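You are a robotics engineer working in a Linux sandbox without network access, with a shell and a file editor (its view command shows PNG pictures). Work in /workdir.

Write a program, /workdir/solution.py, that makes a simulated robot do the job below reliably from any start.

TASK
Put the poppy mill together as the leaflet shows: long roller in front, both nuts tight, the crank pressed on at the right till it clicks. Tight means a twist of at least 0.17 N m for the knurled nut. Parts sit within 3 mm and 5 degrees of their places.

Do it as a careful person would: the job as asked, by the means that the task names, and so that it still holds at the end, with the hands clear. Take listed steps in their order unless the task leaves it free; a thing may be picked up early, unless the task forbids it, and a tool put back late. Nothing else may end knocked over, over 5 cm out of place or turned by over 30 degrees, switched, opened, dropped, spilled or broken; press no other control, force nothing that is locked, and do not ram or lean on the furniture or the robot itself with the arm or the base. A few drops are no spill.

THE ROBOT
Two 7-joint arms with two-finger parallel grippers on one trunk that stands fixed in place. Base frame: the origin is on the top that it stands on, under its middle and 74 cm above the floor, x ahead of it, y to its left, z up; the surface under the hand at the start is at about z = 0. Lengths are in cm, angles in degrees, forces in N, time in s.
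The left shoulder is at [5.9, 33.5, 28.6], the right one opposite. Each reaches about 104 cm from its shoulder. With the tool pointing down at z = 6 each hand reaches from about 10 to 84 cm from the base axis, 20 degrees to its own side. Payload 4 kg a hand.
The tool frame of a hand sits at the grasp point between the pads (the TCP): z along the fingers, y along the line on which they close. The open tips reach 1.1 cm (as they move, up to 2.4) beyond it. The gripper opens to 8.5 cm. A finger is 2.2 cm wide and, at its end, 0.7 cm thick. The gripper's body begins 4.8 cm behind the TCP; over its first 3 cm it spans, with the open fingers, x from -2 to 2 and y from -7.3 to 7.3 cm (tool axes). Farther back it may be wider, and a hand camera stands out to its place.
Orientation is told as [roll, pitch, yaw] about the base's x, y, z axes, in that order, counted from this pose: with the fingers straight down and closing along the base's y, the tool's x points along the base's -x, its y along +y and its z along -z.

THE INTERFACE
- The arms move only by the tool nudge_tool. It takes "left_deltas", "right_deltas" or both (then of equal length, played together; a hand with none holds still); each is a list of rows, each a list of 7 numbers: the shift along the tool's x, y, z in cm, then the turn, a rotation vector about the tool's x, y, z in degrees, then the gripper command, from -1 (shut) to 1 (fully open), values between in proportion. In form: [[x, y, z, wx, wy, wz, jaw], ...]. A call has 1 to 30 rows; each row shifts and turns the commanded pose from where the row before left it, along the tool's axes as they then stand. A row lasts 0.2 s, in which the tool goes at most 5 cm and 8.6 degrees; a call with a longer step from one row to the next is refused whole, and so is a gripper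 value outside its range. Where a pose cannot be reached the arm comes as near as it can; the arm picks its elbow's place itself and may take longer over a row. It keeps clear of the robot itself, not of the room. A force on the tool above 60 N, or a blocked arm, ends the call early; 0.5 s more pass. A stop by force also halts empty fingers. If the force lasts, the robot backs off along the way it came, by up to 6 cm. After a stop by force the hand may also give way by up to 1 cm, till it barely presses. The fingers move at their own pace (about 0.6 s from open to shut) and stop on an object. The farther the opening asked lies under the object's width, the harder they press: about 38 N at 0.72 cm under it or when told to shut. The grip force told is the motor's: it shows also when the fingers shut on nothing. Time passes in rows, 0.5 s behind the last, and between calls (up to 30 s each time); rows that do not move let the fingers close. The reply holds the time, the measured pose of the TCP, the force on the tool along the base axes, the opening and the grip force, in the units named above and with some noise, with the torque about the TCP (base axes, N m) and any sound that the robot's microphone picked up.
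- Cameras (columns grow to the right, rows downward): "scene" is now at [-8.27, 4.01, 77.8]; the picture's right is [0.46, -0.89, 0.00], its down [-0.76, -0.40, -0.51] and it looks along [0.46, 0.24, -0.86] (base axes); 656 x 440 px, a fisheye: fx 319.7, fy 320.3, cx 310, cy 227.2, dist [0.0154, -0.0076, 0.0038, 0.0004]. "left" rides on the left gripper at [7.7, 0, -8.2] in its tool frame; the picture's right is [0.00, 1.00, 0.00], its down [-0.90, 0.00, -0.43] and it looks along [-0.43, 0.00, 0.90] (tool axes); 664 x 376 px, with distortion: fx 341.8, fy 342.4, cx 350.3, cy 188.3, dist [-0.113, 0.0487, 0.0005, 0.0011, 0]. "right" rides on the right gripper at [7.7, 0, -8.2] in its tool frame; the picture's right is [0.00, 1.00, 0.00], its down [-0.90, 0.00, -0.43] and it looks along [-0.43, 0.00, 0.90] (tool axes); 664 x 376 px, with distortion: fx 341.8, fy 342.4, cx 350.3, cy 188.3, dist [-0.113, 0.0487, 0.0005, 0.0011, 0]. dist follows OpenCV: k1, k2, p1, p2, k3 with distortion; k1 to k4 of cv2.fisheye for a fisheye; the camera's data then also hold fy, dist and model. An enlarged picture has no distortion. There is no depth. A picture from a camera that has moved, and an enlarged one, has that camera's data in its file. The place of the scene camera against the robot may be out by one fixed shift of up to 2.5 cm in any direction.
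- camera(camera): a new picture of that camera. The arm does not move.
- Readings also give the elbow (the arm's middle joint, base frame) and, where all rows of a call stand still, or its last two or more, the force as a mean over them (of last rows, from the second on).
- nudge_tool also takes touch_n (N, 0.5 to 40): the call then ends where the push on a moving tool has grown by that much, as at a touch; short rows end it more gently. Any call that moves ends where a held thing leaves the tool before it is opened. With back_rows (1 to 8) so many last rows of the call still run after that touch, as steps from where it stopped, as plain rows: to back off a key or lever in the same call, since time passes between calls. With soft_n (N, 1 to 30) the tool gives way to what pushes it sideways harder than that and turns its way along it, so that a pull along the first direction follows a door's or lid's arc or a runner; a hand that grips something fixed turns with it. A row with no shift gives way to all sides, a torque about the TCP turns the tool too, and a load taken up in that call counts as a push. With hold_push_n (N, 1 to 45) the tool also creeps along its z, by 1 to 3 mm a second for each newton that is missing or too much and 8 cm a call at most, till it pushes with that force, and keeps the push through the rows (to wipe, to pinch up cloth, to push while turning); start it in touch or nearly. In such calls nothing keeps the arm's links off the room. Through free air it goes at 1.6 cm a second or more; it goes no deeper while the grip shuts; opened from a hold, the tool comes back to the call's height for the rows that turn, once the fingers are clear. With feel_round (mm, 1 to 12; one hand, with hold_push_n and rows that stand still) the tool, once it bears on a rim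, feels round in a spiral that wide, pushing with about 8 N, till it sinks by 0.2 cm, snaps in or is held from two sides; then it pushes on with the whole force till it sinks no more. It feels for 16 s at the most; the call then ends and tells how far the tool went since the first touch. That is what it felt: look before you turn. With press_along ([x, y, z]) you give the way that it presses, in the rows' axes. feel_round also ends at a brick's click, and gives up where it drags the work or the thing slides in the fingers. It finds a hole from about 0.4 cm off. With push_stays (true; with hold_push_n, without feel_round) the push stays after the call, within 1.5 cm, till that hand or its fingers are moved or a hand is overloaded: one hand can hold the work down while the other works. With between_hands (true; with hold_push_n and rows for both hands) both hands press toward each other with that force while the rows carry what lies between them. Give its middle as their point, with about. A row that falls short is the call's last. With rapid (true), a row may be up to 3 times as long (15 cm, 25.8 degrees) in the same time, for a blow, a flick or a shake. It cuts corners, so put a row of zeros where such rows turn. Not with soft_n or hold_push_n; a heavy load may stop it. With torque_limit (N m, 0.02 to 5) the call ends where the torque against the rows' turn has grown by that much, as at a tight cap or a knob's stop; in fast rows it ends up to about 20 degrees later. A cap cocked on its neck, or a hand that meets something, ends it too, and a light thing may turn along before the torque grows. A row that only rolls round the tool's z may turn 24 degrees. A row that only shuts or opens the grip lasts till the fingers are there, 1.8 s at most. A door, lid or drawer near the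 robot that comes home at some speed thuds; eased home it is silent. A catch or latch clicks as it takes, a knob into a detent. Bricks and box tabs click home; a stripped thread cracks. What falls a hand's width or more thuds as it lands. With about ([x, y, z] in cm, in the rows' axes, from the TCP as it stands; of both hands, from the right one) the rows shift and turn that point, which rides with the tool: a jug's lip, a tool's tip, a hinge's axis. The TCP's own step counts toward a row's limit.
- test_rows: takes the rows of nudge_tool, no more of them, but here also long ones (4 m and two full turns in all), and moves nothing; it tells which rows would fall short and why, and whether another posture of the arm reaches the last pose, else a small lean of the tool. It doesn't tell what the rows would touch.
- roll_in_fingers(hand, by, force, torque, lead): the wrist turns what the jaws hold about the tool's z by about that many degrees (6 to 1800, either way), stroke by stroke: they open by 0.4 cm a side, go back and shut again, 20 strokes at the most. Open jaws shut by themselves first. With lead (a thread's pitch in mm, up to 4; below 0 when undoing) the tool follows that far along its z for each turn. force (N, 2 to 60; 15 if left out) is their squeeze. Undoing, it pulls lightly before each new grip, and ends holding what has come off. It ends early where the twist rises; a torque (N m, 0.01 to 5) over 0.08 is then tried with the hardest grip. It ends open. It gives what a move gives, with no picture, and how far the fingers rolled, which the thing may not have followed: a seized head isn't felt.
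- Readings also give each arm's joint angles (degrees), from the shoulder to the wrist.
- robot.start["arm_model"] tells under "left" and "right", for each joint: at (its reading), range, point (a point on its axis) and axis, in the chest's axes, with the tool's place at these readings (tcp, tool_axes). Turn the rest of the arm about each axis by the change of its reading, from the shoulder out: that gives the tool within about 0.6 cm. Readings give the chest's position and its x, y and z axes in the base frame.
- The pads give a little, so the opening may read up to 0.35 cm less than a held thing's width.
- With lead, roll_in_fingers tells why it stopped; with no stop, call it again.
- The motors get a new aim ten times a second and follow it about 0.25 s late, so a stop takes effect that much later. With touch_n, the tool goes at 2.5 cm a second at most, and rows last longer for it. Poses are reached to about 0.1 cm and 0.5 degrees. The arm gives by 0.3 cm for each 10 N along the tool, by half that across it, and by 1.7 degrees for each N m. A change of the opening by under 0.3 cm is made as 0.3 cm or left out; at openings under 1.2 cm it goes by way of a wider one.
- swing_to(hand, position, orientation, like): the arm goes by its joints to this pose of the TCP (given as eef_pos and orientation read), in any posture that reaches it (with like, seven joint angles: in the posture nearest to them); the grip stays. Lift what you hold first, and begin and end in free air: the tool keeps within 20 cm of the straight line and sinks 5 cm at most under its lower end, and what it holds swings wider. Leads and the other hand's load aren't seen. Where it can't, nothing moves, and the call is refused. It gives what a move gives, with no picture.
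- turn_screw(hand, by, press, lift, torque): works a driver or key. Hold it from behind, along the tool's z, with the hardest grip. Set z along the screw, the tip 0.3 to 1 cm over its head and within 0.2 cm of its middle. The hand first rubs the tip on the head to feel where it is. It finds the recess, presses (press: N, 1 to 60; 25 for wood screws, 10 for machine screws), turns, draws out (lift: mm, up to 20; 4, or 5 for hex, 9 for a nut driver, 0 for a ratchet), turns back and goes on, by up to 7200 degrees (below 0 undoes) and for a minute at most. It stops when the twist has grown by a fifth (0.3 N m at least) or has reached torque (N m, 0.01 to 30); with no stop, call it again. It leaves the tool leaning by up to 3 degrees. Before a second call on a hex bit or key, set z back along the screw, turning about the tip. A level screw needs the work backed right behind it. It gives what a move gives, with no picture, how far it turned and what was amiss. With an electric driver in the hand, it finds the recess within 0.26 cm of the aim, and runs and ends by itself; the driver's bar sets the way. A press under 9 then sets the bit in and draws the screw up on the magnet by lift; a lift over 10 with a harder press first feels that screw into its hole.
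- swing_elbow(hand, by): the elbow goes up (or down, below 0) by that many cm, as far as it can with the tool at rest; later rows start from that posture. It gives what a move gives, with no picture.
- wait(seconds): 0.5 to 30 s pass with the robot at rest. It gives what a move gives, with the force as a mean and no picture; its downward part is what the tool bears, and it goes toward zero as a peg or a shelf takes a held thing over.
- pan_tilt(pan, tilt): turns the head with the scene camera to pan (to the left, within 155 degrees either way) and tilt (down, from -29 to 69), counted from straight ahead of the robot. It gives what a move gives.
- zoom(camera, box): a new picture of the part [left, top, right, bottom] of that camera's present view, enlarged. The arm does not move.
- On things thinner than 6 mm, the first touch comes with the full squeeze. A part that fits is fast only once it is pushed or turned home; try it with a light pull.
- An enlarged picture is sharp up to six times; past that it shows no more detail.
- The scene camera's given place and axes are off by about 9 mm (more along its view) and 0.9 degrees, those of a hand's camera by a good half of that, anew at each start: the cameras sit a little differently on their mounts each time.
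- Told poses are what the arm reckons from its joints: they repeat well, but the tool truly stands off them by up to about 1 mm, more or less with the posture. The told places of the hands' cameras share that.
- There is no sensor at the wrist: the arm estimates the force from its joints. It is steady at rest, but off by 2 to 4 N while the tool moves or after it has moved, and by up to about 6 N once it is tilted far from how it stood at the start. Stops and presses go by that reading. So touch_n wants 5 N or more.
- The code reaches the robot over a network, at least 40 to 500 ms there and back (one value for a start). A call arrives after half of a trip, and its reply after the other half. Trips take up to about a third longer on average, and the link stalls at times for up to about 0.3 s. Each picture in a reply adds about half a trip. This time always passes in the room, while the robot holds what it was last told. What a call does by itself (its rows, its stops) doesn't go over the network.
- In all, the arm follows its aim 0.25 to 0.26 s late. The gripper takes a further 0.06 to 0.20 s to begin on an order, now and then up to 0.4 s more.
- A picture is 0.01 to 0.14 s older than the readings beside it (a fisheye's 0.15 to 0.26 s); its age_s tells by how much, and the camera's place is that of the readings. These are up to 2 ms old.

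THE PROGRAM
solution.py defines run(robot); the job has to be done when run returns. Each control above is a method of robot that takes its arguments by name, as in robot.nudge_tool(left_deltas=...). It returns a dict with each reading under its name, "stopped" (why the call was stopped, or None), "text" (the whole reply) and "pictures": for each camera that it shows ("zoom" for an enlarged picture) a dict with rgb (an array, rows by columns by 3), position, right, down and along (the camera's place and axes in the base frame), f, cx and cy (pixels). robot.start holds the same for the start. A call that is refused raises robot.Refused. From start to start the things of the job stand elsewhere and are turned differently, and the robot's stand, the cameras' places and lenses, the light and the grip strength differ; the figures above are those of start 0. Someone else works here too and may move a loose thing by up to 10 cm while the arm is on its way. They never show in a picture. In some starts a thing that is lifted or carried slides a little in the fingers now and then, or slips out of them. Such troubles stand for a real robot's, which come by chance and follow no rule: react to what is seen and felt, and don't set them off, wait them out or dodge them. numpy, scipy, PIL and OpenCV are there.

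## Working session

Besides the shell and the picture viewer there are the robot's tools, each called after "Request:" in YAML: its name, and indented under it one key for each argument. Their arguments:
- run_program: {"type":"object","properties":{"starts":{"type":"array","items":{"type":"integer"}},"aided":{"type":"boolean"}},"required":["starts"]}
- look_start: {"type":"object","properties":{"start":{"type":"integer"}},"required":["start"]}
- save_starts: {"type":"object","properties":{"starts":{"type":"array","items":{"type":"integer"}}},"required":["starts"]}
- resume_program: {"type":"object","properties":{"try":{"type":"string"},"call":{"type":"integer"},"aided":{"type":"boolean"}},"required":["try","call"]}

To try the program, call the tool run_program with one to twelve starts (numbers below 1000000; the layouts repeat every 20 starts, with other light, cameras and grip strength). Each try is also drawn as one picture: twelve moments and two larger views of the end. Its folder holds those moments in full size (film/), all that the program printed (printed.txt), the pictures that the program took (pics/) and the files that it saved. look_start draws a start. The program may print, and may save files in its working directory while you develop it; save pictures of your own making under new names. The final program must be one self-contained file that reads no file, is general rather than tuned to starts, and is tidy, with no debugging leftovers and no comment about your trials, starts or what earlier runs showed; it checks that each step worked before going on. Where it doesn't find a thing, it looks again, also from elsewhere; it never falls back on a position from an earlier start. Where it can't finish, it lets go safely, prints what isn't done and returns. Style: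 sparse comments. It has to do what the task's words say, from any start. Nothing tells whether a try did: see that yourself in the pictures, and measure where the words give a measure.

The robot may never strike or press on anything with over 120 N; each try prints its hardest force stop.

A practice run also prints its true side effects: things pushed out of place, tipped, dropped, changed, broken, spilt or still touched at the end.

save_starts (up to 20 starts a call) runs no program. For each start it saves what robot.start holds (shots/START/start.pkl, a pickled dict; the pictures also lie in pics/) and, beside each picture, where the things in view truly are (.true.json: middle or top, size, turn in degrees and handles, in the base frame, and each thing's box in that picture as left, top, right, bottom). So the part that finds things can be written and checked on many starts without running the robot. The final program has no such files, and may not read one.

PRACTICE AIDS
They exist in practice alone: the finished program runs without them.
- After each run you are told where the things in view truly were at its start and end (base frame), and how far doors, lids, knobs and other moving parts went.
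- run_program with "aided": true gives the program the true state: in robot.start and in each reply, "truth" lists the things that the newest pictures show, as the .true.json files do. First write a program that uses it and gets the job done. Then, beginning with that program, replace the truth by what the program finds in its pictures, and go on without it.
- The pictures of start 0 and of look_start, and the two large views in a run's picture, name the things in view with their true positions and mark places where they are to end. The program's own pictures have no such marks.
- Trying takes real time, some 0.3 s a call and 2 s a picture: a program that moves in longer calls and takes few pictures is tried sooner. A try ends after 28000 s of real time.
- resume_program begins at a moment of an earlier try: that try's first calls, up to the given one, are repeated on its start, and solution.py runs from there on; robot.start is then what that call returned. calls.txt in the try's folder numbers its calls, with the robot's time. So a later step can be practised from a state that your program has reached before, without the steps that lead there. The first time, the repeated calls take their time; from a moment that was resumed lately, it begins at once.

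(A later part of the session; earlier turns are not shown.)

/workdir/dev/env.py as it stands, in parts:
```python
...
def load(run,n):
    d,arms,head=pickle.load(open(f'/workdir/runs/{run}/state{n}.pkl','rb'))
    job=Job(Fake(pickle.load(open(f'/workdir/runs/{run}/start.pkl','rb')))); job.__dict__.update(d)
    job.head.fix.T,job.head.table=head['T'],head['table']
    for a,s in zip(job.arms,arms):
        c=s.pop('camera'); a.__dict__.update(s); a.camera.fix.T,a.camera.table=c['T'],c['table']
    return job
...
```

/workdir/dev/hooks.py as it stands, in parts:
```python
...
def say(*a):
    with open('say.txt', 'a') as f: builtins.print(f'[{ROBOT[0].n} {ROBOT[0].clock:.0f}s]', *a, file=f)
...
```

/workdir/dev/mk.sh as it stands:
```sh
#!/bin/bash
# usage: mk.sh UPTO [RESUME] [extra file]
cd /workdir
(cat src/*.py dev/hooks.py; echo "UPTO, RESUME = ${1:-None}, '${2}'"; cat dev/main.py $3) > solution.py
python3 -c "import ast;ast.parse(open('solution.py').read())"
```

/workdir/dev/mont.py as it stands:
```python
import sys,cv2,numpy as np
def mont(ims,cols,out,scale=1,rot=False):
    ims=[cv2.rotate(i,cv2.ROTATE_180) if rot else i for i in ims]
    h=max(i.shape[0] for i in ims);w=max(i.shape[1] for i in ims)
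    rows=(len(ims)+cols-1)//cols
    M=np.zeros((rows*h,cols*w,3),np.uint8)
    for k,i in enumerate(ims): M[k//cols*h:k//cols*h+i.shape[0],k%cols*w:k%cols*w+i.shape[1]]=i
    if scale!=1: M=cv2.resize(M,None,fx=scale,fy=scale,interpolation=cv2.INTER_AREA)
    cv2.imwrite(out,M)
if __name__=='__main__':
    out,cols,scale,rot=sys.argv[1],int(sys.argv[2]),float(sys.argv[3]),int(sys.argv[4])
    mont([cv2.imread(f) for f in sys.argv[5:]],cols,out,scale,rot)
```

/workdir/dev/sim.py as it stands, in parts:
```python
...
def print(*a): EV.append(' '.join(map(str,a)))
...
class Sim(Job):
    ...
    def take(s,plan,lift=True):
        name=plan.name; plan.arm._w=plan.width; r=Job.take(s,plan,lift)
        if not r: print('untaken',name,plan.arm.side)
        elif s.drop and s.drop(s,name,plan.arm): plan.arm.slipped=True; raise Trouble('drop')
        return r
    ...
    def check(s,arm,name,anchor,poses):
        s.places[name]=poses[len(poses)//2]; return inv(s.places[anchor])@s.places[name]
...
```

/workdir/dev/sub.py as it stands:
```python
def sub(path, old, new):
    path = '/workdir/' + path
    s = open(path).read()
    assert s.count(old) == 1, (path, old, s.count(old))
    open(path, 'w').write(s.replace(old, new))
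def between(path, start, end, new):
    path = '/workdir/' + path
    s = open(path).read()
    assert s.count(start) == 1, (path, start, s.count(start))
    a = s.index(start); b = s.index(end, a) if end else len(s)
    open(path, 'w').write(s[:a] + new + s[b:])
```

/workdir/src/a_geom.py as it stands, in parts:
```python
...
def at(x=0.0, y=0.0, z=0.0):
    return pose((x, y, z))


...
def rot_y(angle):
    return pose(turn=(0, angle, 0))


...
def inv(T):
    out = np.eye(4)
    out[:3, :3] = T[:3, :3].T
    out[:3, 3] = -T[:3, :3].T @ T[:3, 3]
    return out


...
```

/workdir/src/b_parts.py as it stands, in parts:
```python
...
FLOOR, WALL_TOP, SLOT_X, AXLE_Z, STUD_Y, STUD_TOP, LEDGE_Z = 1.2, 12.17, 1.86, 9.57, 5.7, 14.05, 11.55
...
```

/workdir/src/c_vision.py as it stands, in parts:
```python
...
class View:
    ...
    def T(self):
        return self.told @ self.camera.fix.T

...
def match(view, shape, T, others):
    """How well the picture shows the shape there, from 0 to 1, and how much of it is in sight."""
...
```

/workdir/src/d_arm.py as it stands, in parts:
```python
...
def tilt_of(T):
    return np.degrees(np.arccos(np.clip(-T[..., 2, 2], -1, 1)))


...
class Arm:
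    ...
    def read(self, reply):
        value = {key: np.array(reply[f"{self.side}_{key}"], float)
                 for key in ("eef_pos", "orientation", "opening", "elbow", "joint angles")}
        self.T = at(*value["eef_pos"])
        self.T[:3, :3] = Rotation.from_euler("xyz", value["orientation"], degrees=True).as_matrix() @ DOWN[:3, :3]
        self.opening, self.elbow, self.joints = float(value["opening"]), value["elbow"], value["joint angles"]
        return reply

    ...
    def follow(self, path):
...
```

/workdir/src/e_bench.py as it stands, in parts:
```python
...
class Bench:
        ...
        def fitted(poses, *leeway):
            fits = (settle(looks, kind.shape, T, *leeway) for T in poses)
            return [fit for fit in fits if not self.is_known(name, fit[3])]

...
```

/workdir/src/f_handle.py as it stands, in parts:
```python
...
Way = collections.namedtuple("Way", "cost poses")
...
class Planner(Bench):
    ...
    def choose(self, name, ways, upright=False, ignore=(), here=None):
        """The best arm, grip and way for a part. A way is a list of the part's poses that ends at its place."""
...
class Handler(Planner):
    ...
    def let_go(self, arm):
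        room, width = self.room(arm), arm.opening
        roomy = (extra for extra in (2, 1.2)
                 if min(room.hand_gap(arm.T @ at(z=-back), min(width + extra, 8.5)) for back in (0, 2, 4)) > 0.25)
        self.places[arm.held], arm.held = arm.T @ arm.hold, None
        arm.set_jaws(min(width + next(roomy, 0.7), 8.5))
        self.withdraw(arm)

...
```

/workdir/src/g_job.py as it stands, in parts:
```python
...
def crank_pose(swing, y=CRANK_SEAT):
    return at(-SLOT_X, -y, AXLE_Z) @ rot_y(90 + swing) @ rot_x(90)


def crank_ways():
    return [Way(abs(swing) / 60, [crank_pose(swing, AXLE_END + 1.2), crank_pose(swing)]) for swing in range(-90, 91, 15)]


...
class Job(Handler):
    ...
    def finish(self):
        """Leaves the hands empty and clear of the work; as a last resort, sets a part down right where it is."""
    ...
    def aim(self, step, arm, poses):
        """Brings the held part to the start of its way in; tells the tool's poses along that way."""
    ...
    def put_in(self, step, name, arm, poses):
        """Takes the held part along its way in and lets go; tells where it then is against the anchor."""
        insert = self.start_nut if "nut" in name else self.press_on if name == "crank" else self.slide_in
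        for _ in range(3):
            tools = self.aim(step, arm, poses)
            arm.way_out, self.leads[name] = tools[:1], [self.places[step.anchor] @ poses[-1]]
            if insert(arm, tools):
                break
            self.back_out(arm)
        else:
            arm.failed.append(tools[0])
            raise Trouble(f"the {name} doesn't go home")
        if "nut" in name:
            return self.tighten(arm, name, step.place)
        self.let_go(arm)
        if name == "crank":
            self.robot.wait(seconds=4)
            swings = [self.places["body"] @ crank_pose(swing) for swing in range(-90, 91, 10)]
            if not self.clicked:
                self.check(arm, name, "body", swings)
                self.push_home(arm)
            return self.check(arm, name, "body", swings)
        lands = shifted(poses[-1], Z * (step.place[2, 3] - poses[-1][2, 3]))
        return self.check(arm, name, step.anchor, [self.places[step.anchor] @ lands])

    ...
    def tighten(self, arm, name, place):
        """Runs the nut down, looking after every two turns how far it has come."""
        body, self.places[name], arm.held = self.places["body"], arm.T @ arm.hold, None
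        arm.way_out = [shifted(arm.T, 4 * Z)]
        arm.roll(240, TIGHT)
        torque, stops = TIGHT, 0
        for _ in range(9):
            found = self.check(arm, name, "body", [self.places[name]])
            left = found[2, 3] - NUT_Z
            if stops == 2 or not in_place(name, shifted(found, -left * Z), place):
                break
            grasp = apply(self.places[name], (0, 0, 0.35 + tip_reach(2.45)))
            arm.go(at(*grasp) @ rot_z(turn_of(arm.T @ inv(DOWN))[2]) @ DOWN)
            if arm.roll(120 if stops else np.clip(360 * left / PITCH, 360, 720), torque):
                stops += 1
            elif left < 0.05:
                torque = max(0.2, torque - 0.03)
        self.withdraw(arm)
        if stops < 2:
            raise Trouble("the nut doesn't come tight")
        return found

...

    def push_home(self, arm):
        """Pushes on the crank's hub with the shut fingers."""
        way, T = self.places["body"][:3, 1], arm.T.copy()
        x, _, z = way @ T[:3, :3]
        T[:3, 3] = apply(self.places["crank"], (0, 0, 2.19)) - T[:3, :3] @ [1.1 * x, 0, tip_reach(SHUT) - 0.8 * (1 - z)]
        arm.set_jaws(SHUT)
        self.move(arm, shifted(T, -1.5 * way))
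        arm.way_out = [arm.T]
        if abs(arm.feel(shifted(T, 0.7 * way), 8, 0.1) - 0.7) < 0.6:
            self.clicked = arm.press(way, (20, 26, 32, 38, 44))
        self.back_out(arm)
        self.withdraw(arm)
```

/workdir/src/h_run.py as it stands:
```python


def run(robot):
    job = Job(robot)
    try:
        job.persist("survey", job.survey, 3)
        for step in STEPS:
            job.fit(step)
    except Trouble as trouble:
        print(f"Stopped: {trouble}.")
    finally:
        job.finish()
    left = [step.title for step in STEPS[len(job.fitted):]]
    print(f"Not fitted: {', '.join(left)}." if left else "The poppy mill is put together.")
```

```bash
cd /workdir; cat dev/sub.py; python3 - <<'E'
exec(open('/workdir/dev/sub.py').read())
import re
p='/workdir/src/g_job.py'
s=open(p).read()
def rep(a,b):
    global s
    assert s.count(a)==1,(a,s.count(a))
    s=s.replace(a,b)
rep('''def crank_ways():''','''def swing_of(T):
    """By how many degrees the crank is off hanging straight down, given its pose against the body."""
    return np.degrees(np.arctan2(-T[0, 0], -T[2, 0]))


def crank_ways():''')
rep('''        for _ in range(3):
            tools = self.aim(step, arm, poses)
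''','''        for aside in (0, 0, 0.12, -0.12, 0.25, -0.25) if insert == self.slide_in else (0, 0, 0):
            tools = self.aim(step, arm, [at(y=aside) @ T for T in poses])
''')
rep('''            self.robot.wait(seconds=4)
            swings = [self.places["body"] @ crank_pose(swing) for swing in range(-90, 91, 10)]
            if not self.clicked:
                self.check(arm, name, "body", swings)
                self.push_home(arm)
            return self.check(arm, name, "body", swings)
''','''            return self.settle_crank(arm)
''')
rep('''        body, self.places[name], arm.held = self.places["body"], arm.T @ arm.hold, None
''','''        self.places[name], arm.held = arm.T @ arm.hold, None
''')
rep('''    def push_home(self, arm):''','''    def settle_crank(self, arm):
        """Sees to it that the crank, once let go, is right home and hangs down; tells its pose against the body."""
        self.robot.wait(seconds=4)
        swings = [self.places["body"] @ crank_pose(swing) for swing in range(-90, 91, 10)]
        found = self.check(arm, "crank", "body", swings)
        if not self.clicked:
            self.push_home(arm)
            found = self.check(arm, "crank", "body", swings)
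        if self.clicked and abs(swing_of(found)) > 4 and (arm := self.turn_down()):
            found = self.check(arm, "crank", "body", swings)
        return found

    def turn_down(self):
        """Turns the crank on its axle till it hangs down; tells with which arm, if any."""
        body, axle = self.places["body"], self.places["body"] @ at(-SLOT_X, 0, AXLE_Z)
        plan = self.choose("crank", [Way(0, [self.places["crank"], body @ crank_pose(0)])])
        if plan is None or not self.take(plan, lift=False):
            return None
        arm, swing = plan.arm, swing_of(inv(body) @ self.leads["crank"][0])
        try:
            arm.follow([axle @ rot_y(-turn) @ inv(axle) @ arm.T for turn in np.linspace(0, swing, int(abs(swing) / 4) + 2)[1:]])
        finally:
            self.let_go(arm)
        return arm

    def push_home(self, arm):''')
open(p,'w').write(s)
E
cat > dev/k2.py <<'E'
import sys
sys.path.insert(0,'/workdir/dev')
from env import *
import os,re
for s in (-30,30): print(s, swing_of(crank_pose(s)), swing_of(at(-SLOT_X,0,AXLE_Z)@rot_y(-s)@at(SLOT_X,0,-AXLE_Z)@crank_pose(s)))
for d in sorted(glob.glob('/workdir/runs/0[23][268]_start*')):
    run=os.path.basename(d); n=[int(re.match(r'\[(\d+)',l)[1]) for l in open(d+'/say.txt') if 'STEP hopper' in l]
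    if not n or not os.path.exists(f'{d}/state{n[0]}.pkl'): continue
    try: job=load(run,n[0])
    except Exception as e: print(run,e); continue
    job.fitted.remove('crank'); body=job.places['body']; out=[]
    for s in (-36,-8,8,36):
        job.places['crank']=body@crank_pose(s)
        p=job.choose('crank',[Way(0,[job.places['crank'],body@crank_pose(0)])])
        out.append(None if p is None else (p.arm.side[0],round(float(p.cost),1),round(float(p.opening),1),int(tilt_of(p.poses[0]@p.grip))))
    print(run,out)
E
export OMP_NUM_THREADS=1 OPENBLAS_NUM_THREADS=1; python3 dev/k2.py; ls runs/032_start217/state*
```

```text
def sub(path, old, new):
    path = '/workdir/' + path
    s = open(path).read()
    assert s.count(old) == 1, (path, old, s.count(old))
    open(path, 'w').write(s.replace(old, new))
def between(path, start, end, new):
    path = '/workdir/' + path
    s = open(path).read()
    assert s.count(start) == 1, (path, start, s.count(start))
    a = s.index(start); b = s.index(end, a) if end else len(s)
    open(path, 'w').write(s[:a] + new + s[b:])
-30 -30.00000000000001 -1.2296105196663478e-14
30 29.999999999999993 -6.787222892117621e-15
runs/032_start217/state118.pkl
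runs/032_start217/state138.pkl
runs/032_start217/state161.pkl
runs/032_start217/state183.pkl
runs/032_start217/state222.pkl
runs/032_start217/state261.pkl
runs/032_start217/state287.pkl
runs/032_start217/state315.pkl
runs/032_start217/state339.pkl
runs/032_start217/state47.pkl
runs/032_start217/state68.pkl
runs/032_start217/state97.pklTraceback (most recent call last):
  File "/workdir/dev/k2.py", line 7, in <module>
    run=os.path.basename(d); n=[int(re.match(r'\[(\d+)',l)[1]) for l in open(d+'/say.txt') if 'STEP hopper' in l]
                                                                        ~~~~^^^^^^^^^^^^^^
FileNotFoundError: [Errno 2] No such file or directory: '/workdir/runs/022_start6/say.txt'
```

```bash
cd /workdir; sed -i "s#'/workdir/runs/0\[23\]\[268\]_start\*'#'/workdir/runs/0[23][268]_start2??'#" dev/k2.py; export OMP_NUM_THREADS=1 OPENBLAS_NUM_THREADS=1; python3 dev/k2.py
```

```text
-30 -30.00000000000001 -1.2296105196663478e-14
30 29.999999999999993 -6.787222892117621e-15
026_start201 [('l', 6.8, 4.4, 38), ('l', 4.8, 4.4, 16), ('r', 3.9, 4.4, 16), ('r', 6.7, 4.4, 38)]
026_start202 [None, None, None, None]
026_start203 [None, None, None, None]
026_start204 [('l', 8.0, 3.7, 38), ('l', 6.9, 3.1, 7), ('r', 3.9, 4.4, 16), ('r', 6.6, 4.4, 38)]
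026_start207 [('l', 8.0, 3.7, 38), ('l', 6.9, 3.1, 8), ('r', 4.0, 4.4, 16), ('r', 6.8, 4.4, 38)]
026_start208 [('l', 8.0, 3.7, 38), ('r', 6.7, 4.4, 30), ('r', 3.9, 4.4, 16), ('r', 6.7, 4.4, 38)]
028_start200 [('l', 6.8, 4.4, 38), ('l', 4.7, 4.4, 16), ('r', 4.1, 4.4, 16), ('r', 6.8, 4.4, 38)]
028_start209 [('l', 8.0, 3.7, 38), ('l', 6.9, 3.1, 7), ('r', 3.8, 4.4, 16), ('r', 6.6, 4.4, 38)]
028_start211 [('r', 9.8, 3.1, 36), ('r', 7.6, 3.1, 8), ('l', 7.0, 3.1, 8), ('l', 9.7, 3.1, 36)]
028_start212 [('l', 8.0, 3.7, 38), ('r', 6.7, 4.4, 30), ('r', 3.8, 4.4, 16), ('r', 6.6, 4.4, 38)]
028_start213 [('l', 6.8, 4.4, 38), ('l', 4.7, 4.4, 16), ('r', 4.1, 4.4, 16), ('r', 6.8, 4.4, 38)]
032_start214 [('l', 8.0, 3.7, 38), ('l', 6.6, 3.1, 7), ('r', 3.9, 4.4, 16), ('r', 6.7, 4.4, 38)]
032_start215 [('l', 6.6, 4.4, 38), ('l', 4.4, 4.4, 16), ('l', 4.6, 4.4, 16), ('r', 6.1, 4.4, 38)]
032_start216 [('l', 6.9, 4.4, 38), ('l', 4.8, 4.4, 16), ('r', 4.2, 4.4, 16), ('r', 6.7, 4.4, 38)]
032_start217 [None, None, None, None]
032_start218 [('l', 9.6, 3.1, 36), ('l', 5.0, 4.4, 16), None, None]
032_start219 [('l', 9.5, 3.1, 35), ('l', 4.8, 4.4, 16), ('r', 4.1, 4.4, 16), ('r', 6.5, 4.4, 38)]
032_start230 [('l', 8.0, 3.7, 38), ('l', 6.7, 3.1, 7), ('r', 3.9, 4.4, 16), ('r', 6.7, 4.4, 38)]
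```

```bash
cd /workdir; python3 - <<'E'
exec(open('/workdir/dev/sub.py').read())
between('src/g_job.py','def swing_of(T):','def crank_ways():','')
between('src/g_job.py','    def settle_crank(self, arm):','    def push_home(self, arm):','''    def settle_crank(self, arm):
        """Lets the crank swing out and sees to it that it is right home; tells its pose against the body."""
        self.robot.wait(seconds=4)
        swings = [self.places["body"] @ crank_pose(swing) for swing in range(-90, 91, 10)]
        if not self.clicked:
            self.check(arm, "crank", "body", swings)
            self.push_home(arm)
        return self.check(arm, "crank", "body", swings)

''')
sub('src/h_run.py','''    except Trouble as trouble:
        print(f"Stopped: {trouble}.")
    finally:
        job.finish()
''','''    except Exception as error:
        print(f"Stopped: {error!r}")
    job.finish()
''')
E
cat >> dev/hooks.py <<'E'
import traceback
_persist = Job.persist
def persist(self, *a):
    try: return _persist(self, *a)
    except Trouble: raise
    except Exception: print(traceback.format_exc()); raise
Job.persist = persist
E
dev/mk.sh None
```

```text
(no output)
```

Request:
run_program:
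  starts: [300,301,302,303,304,305,306]

```text
start 300: the program ran to its end; ended at 898 s after 345 calls; force stops 0; side effects: none; picture: runs/033_start300/film.png
truly, at the start (base frame, cm): meal scuttle middle [21.8, 5.5, 2.5], turned -119.0 degrees; long roller middle [22.6, -11.0, 2.8], turned 31.0 degrees; short roller middle [15.7, -13.5, 2.8], turned 31.0 degrees; axle keeper middle [39.7, 40.9, 1.6], turned 65.0 degrees; axle keeper middle [30.0, 18.5, 1.6], turned 6.0 degrees; seed hopper middle [60.6, 8.2, 4.3], turned 101.0 degrees; hopper cover middle [35.5, -21.4, 1.8], turned -171.0 degrees; knurled nut middle [41.7, 20.8, 0.8], turned -78.0 degrees; knurled nut middle [43.4, 27.5, 0.8], turned 173.0 degrees; mill crank middle [24.9, -29.5, 1.1], turned -75.0 degrees; roller rest middle [18.9, -11.6, 1.6], turned -59.0 degrees
truly, at the end (base frame, cm): meal scuttle middle [38.3, 0.1, 3.7], turned -90.0 degrees; long roller middle [37.9, -1.3, 9.6], turned -180.0 degrees; short roller middle [41.7, 0.0, 9.6], turned 0.0 degrees; axle keeper middle [39.8, -5.8, 11.8], turned 90.0 degrees; axle keeper middle [39.7, 5.7, 11.8], turned -90.0 degrees; seed hopper middle [39.8, -0.1, 15.9], turned 90.0 degrees; hopper cover middle [39.8, -0.1, 21.2], turned -90.0 degrees; knurled nut middle [39.8, 5.7, 14.2], turned -106.0 degrees; knurled nut middle [39.8, -5.7, 14.2], turned 140.0 degrees; mill crank middle [38.0, -10.2, 6.3], turned 1.0 degrees
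[155] right keeper: the keeper 2 has slid in the fingers and has to be taken anew
[155] LAY keeper 2 [48. 40.] [0]
[229] right nut: the fingers didn't close on the nut 1
[299] PRESS True 14 [-1.  0.  0.] went 0.12
[345] The poppy mill is put together.

start 301: the program ran to its end; ended at 950 s after 351 calls; force stops 0; side effects: none; picture: runs/033_start301/film.png
truly, at the start (base frame, cm): meal scuttle middle [19.9, 7.7, 2.5], turned -93.0 degrees; long roller middle [23.6, -25.0, 2.8], turned -34.0 degrees; short roller middle [18.4, -19.8, 2.8], turned -34.0 degrees; axle keeper middle [19.2, -3.9, 1.6], turned -144.0 degrees; axle keeper middle [35.3, 17.9, 1.6], turned 17.0 degrees; seed hopper middle [47.7, 14.7, 4.3], turned -142.0 degrees; hopper cover middle [39.6, -23.4, 1.8], turned 20.0 degrees; knurled nut middle [29.5, 25.3, 0.8], turned 92.0 degrees; knurled nut middle [46.3, 29.4, 0.8], turned -122.0 degrees; mill crank middle [16.7, -41.9, 1.1], turned -123.0 degrees; leaflet middle [65.4, -31.0, 13.3], turned -90.0 degrees; roller rest middle [21.4, -21.8, 1.6], turned -124.0 degrees
truly, at the end (base frame, cm): meal scuttle middle [38.3, -5.0, 3.7], turned -90.0 degrees; axle keeper middle [39.8, -10.7, 11.8], turned -90.0 degrees; axle keeper middle [39.7, 0.6, 11.8], turned 90.0 degrees; seed hopper middle [39.7, -5.0, 15.9], turned -90.0 degrees; hopper cover middle [39.7, -5.1, 21.2], turned 90.0 degrees; knurled nut middle [39.8, 0.7, 14.2], turned 75.0 degrees; knurled nut middle [39.8, -10.7, 14.2], turned -169.0 degrees; mill crank middle [37.9, -15.2, 6.3], turned 179.0 degrees
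[245] LAY crank [ 41. -42.] [0]
[283] PRESS False 24 [ 1. -0.  0.] went 0.04
[296] PRESS True 32 [ 1. -0.  0.] went 0.13
[317] caught hopper
[351] The poppy mill is put together.

start 302: the program ran to its end; ended at 955 s after 341 calls; force stops 0; side effects: none; picture: runs/033_start302/film.png
truly, at the start (base frame, cm): meal scuttle middle [52.5, 17.1, 2.5], turned -13.0 degrees; long roller middle [42.2, -23.6, 2.8], turned -14.0 degrees; short roller middle [35.5, -20.6, 2.8], turned -14.0 degrees; axle keeper middle [27.4, 4.1, 1.6], turned -153.0 degrees; axle keeper middle [39.6, 18.1, 1.6], turned -115.0 degrees; seed hopper middle [57.7, -0.2, 4.3], turned -59.0 degrees; hopper cover middle [42.3, -39.2, 1.8], turned 88.0 degrees; knurled nut middle [35.5, 5.7, 0.8], turned -95.0 degrees; knurled nut middle [32.3, 21.5, 0.8], turned -176.0 degrees; mill crank middle [21.6, -28.1, 2.9], turned -164.0 degrees; roller rest middle [39.1, -21.4, 1.6], turned -104.0 degrees; leaflet middle [64.1, -41.6, 13.3], turned -93.0 degrees
truly, at the end (base frame, cm): meal scuttle middle [38.2, -5.0, 3.7], turned -90.0 degrees; long roller middle [37.9, -6.3, 9.6], turned 0.0 degrees; short roller middle [41.6, -5.0, 9.6], turned 0.0 degrees; axle keeper middle [39.8, 0.7, 11.8], turned -90.0 degrees; axle keeper middle [39.7, -10.8, 11.8], turned -90.0 degrees; seed hopper middle [39.7, -5.1, 15.9], turned -90.0 degrees; hopper cover middle [39.7, -5.1, 21.2], turned 90.0 degrees; knurled nut middle [39.8, -10.7, 14.2], turned -38.0 degrees; knurled nut middle [39.8, 0.7, 14.2], turned 169.0 degrees; mill crank middle [36.0, -15.2, 6.9], turned -180.0 degrees
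[59] scuttle: the fingers didn't close on the scuttle
[227] LAY nut 2 [48. 24.] [0]
[295] PRESS True 19 [ 0.5 -0.   0.8] went 0.21
[341] The poppy mill is put together.

start 303: the program ran to its end; ended at 938 s after 378 calls; force stops 0; side effects: none; picture: runs/033_start303/film.png
truly, at the start (base frame, cm): meal scuttle middle [18.9, -5.6, 2.5], turned -53.0 degrees; long roller middle [34.8, -23.6, 2.8], turned 8.0 degrees; short roller middle [27.5, -23.2, 2.8], turned 8.0 degrees; axle keeper middle [12.1, 6.9, 1.6], turned 78.0 degrees; axle keeper middle [34.2, 18.4, 1.6], turned 27.0 degrees; seed hopper middle [61.2, 0.8, 4.3], turned 79.0 degrees; hopper cover middle [48.0, -30.3, 1.8], turned 100.0 degrees; knurled nut middle [47.7, 13.4, 0.8], turned -140.0 degrees; knurled nut middle [32.7, 29.0, 0.8], turned 40.0 degrees; mill crank middle [36.0, -43.5, 2.9], turned -164.0 degrees; roller rest middle [31.1, -22.7, 1.6], turned -82.0 degrees; leaflet middle [66.6, -32.1, 13.3], turned -91.0 degrees
truly, at the end (base frame, cm): meal scuttle middle [38.2, -5.1, 3.7], turned -90.0 degrees; long roller middle [38.0, -6.3, 9.6], turned 0.0 degrees; short roller middle [41.6, -4.9, 9.6], turned 0.0 degrees; axle keeper middle [39.8, -10.6, 11.8], turned 90.0 degrees; axle keeper middle [39.7, 0.6, 11.8], turned 90.0 degrees; seed hopper middle [39.7, -5.0, 15.9], turned 90.0 degrees; hopper cover middle [39.6, -5.0, 21.2], turned 90.0 degrees; knurled nut middle [39.8, 0.7, 14.2], turned -166.0 degrees; knurled nut middle [39.8, -10.7, 14.2], turned 20.0 degrees; mill crank middle [38.0, -15.2, 6.3], turned 0.0 degrees
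[128] left keeper: the keeper 1 has slid in the fingers and has to be taken anew
[128] LAY keeper 1 [48. 28.] [0]
[168] right keeper: the fingers didn't close on the keeper 2
[312] PRESS False 24 [ 0.3 -0.   1. ] went 0.16
[324] PRESS True 32 [ 0.3 -0.   1. ] went 0.16
[365] caught cover
[378] The poppy mill is put together.

start 304: the program ran to its end; ended at 906 s after 316 calls; force stops 0; side effects: none; picture: runs/033_start304/film.png
truly, at the start (base frame, cm): meal scuttle middle [27.1, 11.9, 2.5], turned 172.0 degrees; long roller middle [44.2, -33.3, 2.8], turned -8.0 degrees; short roller middle [37.3, -30.9, 2.8], turned -8.0 degrees; axle keeper middle [49.0, 15.0, 1.6], turned -113.0 degrees; axle keeper middle [10.3, 9.4, 1.6], turned 53.0 degrees; seed hopper middle [58.0, -2.4, 4.3], turned -161.0 degrees; hopper cover middle [18.0, -8.0, 1.8], turned 154.0 degrees; knurled nut middle [42.4, 8.5, 0.8], turned -64.0 degrees; knurled nut middle [29.9, 30.9, 0.8], turned -33.0 degrees; mill crank middle [20.6, -33.3, 2.9], turned 154.0 degrees; leaflet middle [64.8, -33.2, 13.3], turned -91.0 degrees; roller rest middle [40.9, -31.4, 1.6], turned -98.0 degrees
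truly, at the end (base frame, cm): meal scuttle middle [38.3, -9.9, 3.7], turned -90.0 degrees; long roller middle [37.9, -11.3, 9.6], turned 0.0 degrees; short roller middle [41.7, -9.9, 9.6], turned -180.0 degrees; axle keeper middle [39.8, -4.3, 11.8], turned -90.0 degrees; axle keeper middle [39.8, -15.7, 11.8], turned -90.0 degrees; seed hopper middle [39.8, -10.0, 15.9], turned -90.0 degrees; hopper cover middle [39.9, -10.1, 21.2], turned 90.0 degrees; knurled nut middle [39.8, -4.3, 14.2], turned -81.0 degrees; knurled nut middle [39.8, -15.7, 14.2], turned -78.0 degrees; mill crank middle [37.9, -20.2, 6.3], turned 0.0 degrees
[257] PRESS False 24 [ 0.5 -0.   0.9] went 0.23
[269] PRESS True 32 [ 0.5 -0.   0.9] went 0.14
[316] The poppy mill is put together.

start 305: the program ran to its end; ended at 1220 s after 492 calls; force stops 0; side effects: none; picture: runs/033_start305/film.png
truly, at the start (base frame, cm): meal scuttle middle [17.1, 17.6, 2.5], turned -153.0 degrees; long roller middle [17.1, -21.4, 2.8], turned -24.0 degrees; short roller middle [11.1, -17.2, 2.8], turned -24.0 degrees; axle keeper middle [17.2, 4.8, 1.6], turned -118.0 degrees; axle keeper middle [45.9, 31.7, 1.6], turned -124.0 degrees; seed hopper middle [51.8, 0.3, 4.3], turned -151.0 degrees; hopper cover middle [36.4, -27.4, 1.8], turned 109.0 degrees; knurled nut middle [32.4, 21.0, 0.8], turned 55.0 degrees; knurled nut middle [37.7, 20.4, 0.8], turned -114.0 degrees; mill crank middle [22.8, -36.5, 1.1], turned 0.0 degrees; roller rest middle [14.5, -18.7, 1.6], turned -114.0 degrees; leaflet middle [60.7, -35.0, 13.3], turned -90.0 degrees
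truly, at the end (base frame, cm): meal scuttle middle [33.3, -5.0, 3.7], turned -90.0 degrees; long roller middle [32.9, -6.3, 9.6], turned -180.0 degrees; short roller middle [36.6, -5.0, 9.6], turned 0.0 degrees; axle keeper middle [34.8, 0.7, 11.8], turned -90.0 degrees; axle keeper middle [34.8, -10.7, 11.8], turned -90.0 degrees; seed hopper middle [34.8, -4.9, 15.9], turned -90.0 degrees; hopper cover middle [34.8, -5.0, 21.2], turned 90.0 degrees; knurled nut middle [34.8, -10.7, 14.2], turned 31.0 degrees; knurled nut middle [34.8, 0.7, 14.2], turned -144.0 degrees; mill crank middle [32.9, -15.2, 6.3], turned 173.0 degrees
[112] short roller: the short roller slipped out of the fingers
[163] short roller: the short roller has slid in the fingers and has to be taken anew
[163] LAY short roller [46. 48.] [0]
[185] short roller: the short roller has slid in the fingers and has to be taken anew
[185] LAY short roller [46. 48.] [0]
[205] short roller: the short roller slipped out of the fingers
[376] LAY crank [44. 23.] [0]
[404] PRESS True 14 [-1.  0.  0.] went 0.14
[421] hopper: the hopper slipped out of the fingers
[459] caught hopper
[492] The poppy mill is put together.

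start 306: the program ran to its end; ended at 981 s after 398 calls; force stops 0; side effects: none; picture: runs/033_start306/film.png
truly, at the start (base frame, cm): meal scuttle middle [22.7, -9.9, 2.5], turned 119.0 degrees; long roller middle [31.7, -33.6, 2.8], turned 23.0 degrees; short roller middle [24.5, -35.2, 2.8], turned 23.0 degrees; axle keeper middle [48.3, -6.2, 1.6], turned 174.0 degrees; axle keeper middle [22.2, 3.1, 1.6], turned -74.0 degrees; seed hopper middle [53.8, 13.0, 4.3], turned 164.0 degrees; hopper cover middle [46.7, -26.9, 1.8], turned -112.0 degrees; knurled nut middle [42.7, 11.9, 0.8], turned -104.0 degrees; knurled nut middle [39.2, 20.3, 0.8], turned -93.0 degrees; mill crank middle [44.7, -42.1, 1.1], turned 142.0 degrees; leaflet middle [67.4, -38.8, 13.3], turned -90.0 degrees; roller rest middle [27.9, -33.7, 1.6], turned -67.0 degrees
truly, at the end (base frame, cm): meal scuttle middle [38.3, -10.1, 3.7], turned -90.0 degrees; long roller middle [37.9, -11.3, 9.6], turned -180.0 degrees; short roller middle [41.7, -10.1, 9.6], turned 180.0 degrees; axle keeper middle [39.8, -4.4, 11.8], turned 90.0 degrees; axle keeper middle [39.8, -15.8, 11.8], turned -90.0 degrees; seed hopper middle [39.9, -10.0, 15.9], turned 90.0 degrees; hopper cover middle [39.8, -10.0, 21.2], turned -90.0 degrees; knurled nut middle [39.8, -4.3, 14.2], turned -127.0 degrees; knurled nut middle [39.8, -15.7, 14.2], turned 171.0 degrees; mill crank middle [37.9, -20.2, 6.3], turned 179.0 degrees
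[82] LAY scuttle [49. 37.] [0]
[278] crank: the fingers didn't close on the crank
[324] crank: the crank doesn't go home
[324] LAY crank [ 43. -52.] [0]
[350] PRESS True 24 [-1.  0. -0.] went 0.13
[398] The poppy mill is put together.
```

```bash
cd /workdir; ls runs | tail -8; sed -n '/STEP crank/,/STEP hopper/p' runs/033_start306/say.txt | cut -c1-190
```

```text
032_start230
033_start300
033_start301
033_start302
033_start303
033_start304
033_start305
033_start306
[270 798s] ==== STEP crank
[270 798s] choose crank right w 2.2 open 4.4 pick [ 46.66 -44.98   2.77] tilt 1 roll 290 play 21 put [ 37.92 -19.13  11.22] tilt 0 roll 114 play 28 0.3s
[272 802s]   travel right True [ 46.57 -45.09  10.77] err [ 0.02 -0.02  0.   -0.2   0.1   0.03] elbow off 13 [14, 36, 48] 0.0s
[273 802s]   match inspect crank [0.68 1.  ]
[273 802s]   inspect crank [ 45.57 -46.46   0.99  35.69 104.44 105.65] moved [0.13 0.51]
[276 806s]   feel short -0.03 err [ 0.12 -0.03  0.02 -0.13  0.31  0.04] F [0.2, 0.9, 0.7]
[277 807s]   jaws 0.0 0.0 F [0.2, 0.9, 0.7]
[278 808s]   jaws 4.4 4.4 F [0.2, 0.9, 0.7]
[278 808s] PRINT crank: the fingers didn't close on the crank
[279 811s] FIND AGAIN
[281 814s]   travel right True [ 32.88 -59.86  41.05] err [ 0.13  0.08 -0.04  0.1  -0.2   0.02] elbow off 8 [7, 14, 70] 0.0s
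[282 818s]   straighten right [  6.8  14.5  70.4  79.3 -13.9  95.5 -93.3] [ -43.6    8.7    2.3   77.8   -0.4   93.4 -109.3]
[289 818s]   find scene crank 0.69 [ 40.69 -52.26   1.08  28.66 109.79 111.73]
[291 822s]   travel right True [ 35.43 -50.27  18.28] err [-0.04  0.1  -0.01  0.1  -0.3  -0.2 ] elbow off 1 [-32, 14, -2] 0.0s
[294 826s]   travel right True [ 42.98 -50.33  18.28] err [ 0.11  0.03 -0.   -0.3  -0.2  -0.1 ] elbow off 7 [-47, 25, -31] 0.0s
[295 826s]   looks 2 at [ 39.22 -48.12   1.14]
[295 826s]   cand crank False [236.58   0.77   1.  ] [ 40.75 -52.22   1.    27.84 110.36 112.31] 1.8s
[295 826s]   cand crank False [6.88 0.34 1.  ] [ 40.02 -52.88   1.07  34.72 105.29 107.15] 1.8s
[295 826s]   cand crank False [-42.12   0.25   1.  ] [ 41.18 -51.3    0.    -0.     0.   152.85] 1.8s
[295 826s] choose crank right w 2.2 open 4.4 pick [ 41.59 -50.66   2.69] tilt 1 roll 269 play 18 put [ 37.92 -19.13  11.22] tilt 0 roll 114 play 28 0.2s
[297 832s]   travel right True [ 41.52 -50.79  10.68] err [-0.08  0.05  0.07 -0.   -0.1  -0.12] elbow off 2 [-32, 28, -6] 0.0s
[298 832s]   match inspect crank [0.69 1.  ]
[298 832s]   inspect crank [ 40.68 -52.26   0.92  27.82 110.24 111.77] moved [0.11 0.51]
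[301 836s]   feel short -0.05 err [ 0.05 -0.03  0.05 -0.15 -0.02 -0.07] F [-0.7, 1.4, -0.6]
[302 837s]   jaws 0.0 2.16 F [-0.8, 1.5, -0.4]
[305 845s]   travel right True [ 37.91 -21.98  11.22] err [ 0.03 -0.    0.02  0.1  -0.   -0.06] elbow off 20 [-25, 38, -64] 0.1s
[306 845s]   match sight crank [0.57 0.75]
[306 845s]   match sight crank [0.57 0.75]
[306 845s]   match sight crank [0.58 0.75]
[306 845s]   match sight crank [0.31 0.78]
[306 845s]   match sight crank [0.25 0.68]
[306 845s]   match sight crank [0.58 0.74]
[306 845s]   match sight crank [0.57 0.75]
[306 845s]   match sight crank [0.26 0.67]
[306 845s]   match sight crank [0.32 0.78]
[306 845s]   match sight crank [0.23 0.66]
[306 845s]   sight hold [-0.09 -0.01  0.06] [ 0.94 -2.35 -0.1 ]
[306 845s]   match <lambda> body [0.94 0.04]
[306 845s]   anchor [ 0.04  0.01 -0.01  0.    0.    0.02]
[309 850s]   feel short 1.74 err [-1.74 -0.08 -0.06 -0.16 -0.04 -0.12] F [0.0, 1.2, -2.9]
[312 852s]   travel right True [ 37.89 -21.96  11.21] err [ 0.05 -0.08  0.08 -0.15 -0.14 -0.25] elbow off 19 [-27, 38, -64] 0.0s
[313 852s]   match sight crank [0.55 0.79]
[313 852s]   match sight crank [0.54 0.79]
[313 852s]   match sight crank [0.26 0.75]
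[313 852s]   match sight crank [0.31 0.83]
[313 852s]   match sight crank [0.26 0.76]
[313 852s]   match sight crank [0.55 0.79]
[313 852s]   match sight crank [0.55 0.79]
[313 852s]   match sight crank [0.25 0.75]
[313 852s]   match sight crank [0.33 0.84]
[313 852s]   match sight crank [0.24 0.67]
[313 852s]   sight hold [ 0. -0. -0.] [ 0.23 -0.61  0.09]
[313 852s]   match <lambda> body [0.91 0.04]
[313 852s]   anchor [ 0.01  0.01 -0.01  0.   -0.    0.01]
[316 858s]   feel short 1.9 err [-1.9  -0.03 -0.11  0.07  0.15  0.07] F [-0.4, -0.3, -2.3]
[319 860s]   travel right True [ 37.89 -21.98  11.19] err [-0.05 -0.01 -0.   -0.42 -0.45 -0.05] elbow off 19 [-28, 37, -64] 0.0s
[320 860s]   match sight crank [0.55 0.8 ]
[320 860s]   match sight crank [0.55 0.8 ]
[320 860s]   match sight crank [0.22 0.76]
[320 860s]   match sight crank [0.33 0.84]
[320 860s]   match sight crank [0.26 0.78]
[320 860s]   match sight crank [0.56 0.8 ]
[320 860s]   match sight crank [0.55 0.8 ]
[320 860s]   match sight crank [0.23 0.76]
[320 860s]   match sight crank [0.35 0.84]
[320 860s]   match sight crank [0.2  0.69]
[320 860s]   sight hold [ 0.    0.   -0.01] [0.08 0.07 0.05]
[320 860s]   match <lambda> body [0.91 0.04]
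[320 860s]   anchor [ 0.04  0.01 -0.02  0.    0.    0.02]
[323 865s]   feel short 1.86 err [-1.86 -0.03 -0.05 -0.15  0.22  0.03] F [-2.2, -0.8, -2.2]
[324 866s] PRINT crank: the crank doesn't go home
[324 866s] choose crank right w 2.16 open 2.16 pick [ 37.96 -21.92  11.22] tilt 3 roll 104 play 25 put [ 41.31 -52.56   2.73] tilt 2 roll 118 play 16 0.2s
[324 866s] PRINT LAY crank [ 43. -52.] [0]
[326 869s]   travel right True [ 41.31 -52.56   5.73] err [0.03 0.06 0.03 0.25 0.12 0.07] elbow off 15 [-59, 42, -43] 0.0s
[327 869s]   match sight crank [0.66 0.81]
[327 869s]   sight hold [ 0.03  0.01 -0.03] [ 0.37 -0.34  0.15]
[329 872s]   feel short 0.03 err [-0.04 -0.01 -0.04 -0.16  0.19 -0.17] F [-0.8, 0.5, 1.3]
[330 874s]   jaws 2.8600000000000003 2.88 F [-0.6, 0.4, -0.4]
[332 875s]   match inspect crank [0.75 1.  ]
[332 875s]   inspect crank [ 42.79 -51.76   0.87  80.46 -45.46 -46.5 ] moved [0.09 0.79]
[332 875s] choose crank right w 2.2 open 3.7 pick [ 41.28 -52.68   2.8 ] tilt 1 roll 302 play 20 put [ 37.92 -19.13  11.47] tilt 0 roll 294 play 29 0.1s
[334 881s]   travel right True [ 41.41 -52.63  10.8 ] err [-0.05 -0.   -0.02  0.21  0.06  0.06] elbow off 0 [-27, 29, 2] 0.0s
[335 881s]   match inspect crank [0.68 1.  ]
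[335 881s]   inspect crank [ 42.88 -51.77   0.85  80.38 -45.63 -47.03] moved [0.09 0.5 ]
[338 885s]   feel short 0.0 err [ 0.04 -0.08 -0.01  0.02  0.   -0.08] F [-2.0, 1.1, -0.9]
[339 886s]   jaws 0.0 2.2 F [-2.0, 1.0, -1.0]
[342 891s]   travel right True [ 37.91 -21.98  11.47] err [ 0.01 -0.02  0.04  0.1  -0.1  -0.06] elbow off 4 [7, 22, -16] 0.0s
[343 891s]   match sight crank [0.58 0.71]
[343 891s]   match sight crank [0.56 0.71]
[343 891s]   match sight crank [0.59 0.71]
[343 891s]   match sight crank [0.54 0.71]
[343 891s]   match sight crank [0.43 0.71]
[343 891s]   match sight crank [0.56 0.71]
[343 891s]   match sight crank [0.55 0.71]
[343 891s]   match sight crank [0.58 0.71]
[343 891s]   match sight crank [0.31 0.75]
[343 891s]   match sight crank [0.32 0.72]
[343 891s]   sight hold [ 0.    0.01 -0.08] [-0.87  0.57 -0.07]
[343 891s]   match <lambda> body [0.84 0.27]
[343 891s]   anchor [-0.03 -0.03 -0.02  0.   -0.   -0.01]
[346 899s]   feel short 0.35 err [ 0.34 -0.09  0.05 -0.07 -0.03  0.06] F [0.8, -5.4, -3.5]
[349 908s]    > nudge_tool  snap
[350 910s] PRINT PRESS True 24 [-1.  0. -0.] went 0.13
[351 911s]   jaws 2.9000000000000004 2.88 F [0.4, -1.3, -2.4]
[354 919s]   match <lambda> body [0.73 0.5 ]
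[354 919s]   anchor [ 0.    0.03 -0.05  0.01 -0.01 -0.02]
[354 919s]   match check crank [0.66 1.  ]
[354 919s] CHECK crank [ -1.86  -7.26   9.48  69.21  69.16 -69.68]
[354 919s] ==== STEP hopper
```

```bash
cd /workdir; grep -B9 "has slid" runs/033_start30{0,3,5}/say.txt runs/032_start230/say.txt -h | cut -c1-190
```

```text
[145 243s]   inspect keeper 2 [ 39.58  40.9   -0.01  -0.02  -0.   155.37] moved [0.26 0.38]
[148 248s]   feel short -0.11 err [ 0.05  0.03  0.11  0.1  -0.01  0.07] F [-0.8, 0.7, 0.4]
[149 249s]   jaws 0.0 2.41 F [-0.6, 0.4, 0.6]
[154 257s]   travel left True [39.78 -5.72 17.89] err [ 0.03 -0.06 -0.1  -0.1   0.2  -0.24] elbow off 10 [29, 38, -34] 0.1s
[155 257s]   match sight keeper [0.4  0.61]
[155 257s]   match sight keeper [0.61 0.63]
[155 257s]   sight hold [ 0.14 -0.01 -0.21] [ 0.02  1.06 -0.27]
[155 257s]   match <lambda> body [0.84 0.16]
[155 257s]   anchor [-0.    0.05 -0.04 -0.   -0.01 -0.02]
[155 257s] PRINT right keeper: the keeper 2 has slid in the fingers and has to be taken anew
--
[118 175s]   inspect keeper 1 [ 34.06  18.33   0.01   0.03  -0.03 117.05] moved [0.08 0.41]
[121 179s]   feel short -0.02 err [ 0.01 -0.08  0.02 -0.01  0.03  0.15] F [0.3, 1.1, 0.5]
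[122 181s]   jaws 0.0 2.39 F [0.3, 1.2, 0.7]
[127 187s]   travel left True [39.7   0.72 17.89] err [-0.05  0.    0.03  0.1  -0.1   0.04] elbow off 10 [20, 34, -38] 0.1s
[128 187s]   match sight keeper [0.58 0.65]
[128 187s]   match sight keeper [0.64 0.64]
[128 187s]   sight hold [ 0.48  0.05 -0.39] [0.64 3.7  0.96]
[128 187s]   match <lambda> body [0.89 0.19]
[128 187s]   anchor [-0.01 -0.11 -0.02  0.01 -0.   -0.05]
[128 187s] PRINT left keeper: the keeper 1 has slid in the fingers and has to be taken anew
--
[154 285s]   match inspect short roller [0.85 0.96]
[154 285s]   inspect short roller [ 11.04 -17.27   2.6   -0.07  -0.3  154.94] moved [0.08 0.07]
[157 290s]   feel short -0.05 err [ 0.02 -0.11  0.05  0.1  -0.03  0.04] F [0.9, -1.9, 1.5]
[158 291s]   jaws 0.0 3.55 F [0.8, -1.7, 1.7]
[162 298s]   travel left True [38.   -5.   16.04] err [ 0.07  0.02  0.1  -0.2   0.08 -0.06] elbow off 3 [32, 61, -9] 0.1s
[163 298s]   match sight short roller [0.65 0.75]
[163 298s]   sight hold [ 0.01  0.   -0.05] [ 0.03 -0.43 -0.01]
[163 298s]   match <lambda> body [0.79 0.65]
[163 298s]   anchor [-0.13 -0.08 -0.12 -0.03 -0.03  0.19]
[163 298s] PRINT short roller: the short roller has slid in the fingers and has to be taken anew
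--
[176 322s]   match inspect short roller [0.86 1.  ]
[176 322s]   inspect short roller [  46.04   48.07    1.58    0.14    0.11 -120.64] moved [0.1  0.12]
[179 326s]   feel short -0.06 err [ 0.11  0.02  0.06  0.06 -0.08 -0.24] F [-0.2, -0.9, 0.4]
[180 328s]   jaws 0.0 3.52 F [1.0, -0.8, 0.1]
[184 336s]   travel left True [38.   -5.   16.04] err [-0.11 -0.05  0.16  0.   -0.22 -0.06] elbow off 12 [20, 68, -48] 0.2s
[185 336s]   match sight short roller [0.82 0.77]
[185 336s]   sight hold [ 0.47 -0.   -0.07] [ 0.01 -0.09  0.02]
[185 336s]   match <lambda> body [0.83 0.6 ]
[185 336s]   anchor [-0.18 -0.13 -0.08  0.01 -0.02 -0.14]
[185 336s] PRINT short roller: the short roller has slid in the fingers and has to be taken anew
--
[148 224s]   match sight keeper [0.62 0.66]
[148 224s]   match sight keeper [0.46 0.62]
[148 224s]   match sight keeper [0.49 0.75]
[148 224s]   match sight keeper [0.5  0.62]
[148 224s]   match sight keeper [0.46 0.76]
[148 224s]   match sight keeper [0.35 0.55]
[148 224s]   sight hold [ 0.55 -0.03 -0.27] [-0.31  4.9  -0.64]
[148 224s]   match <lambda> body [0.78 0.16]
[148 224s]   anchor [-0.02 -0.03 -0.02  0.   -0.    0.07]
[148 224s] PRINT right keeper: the keeper 1 has slid in the fingers and has to be taken anew
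```

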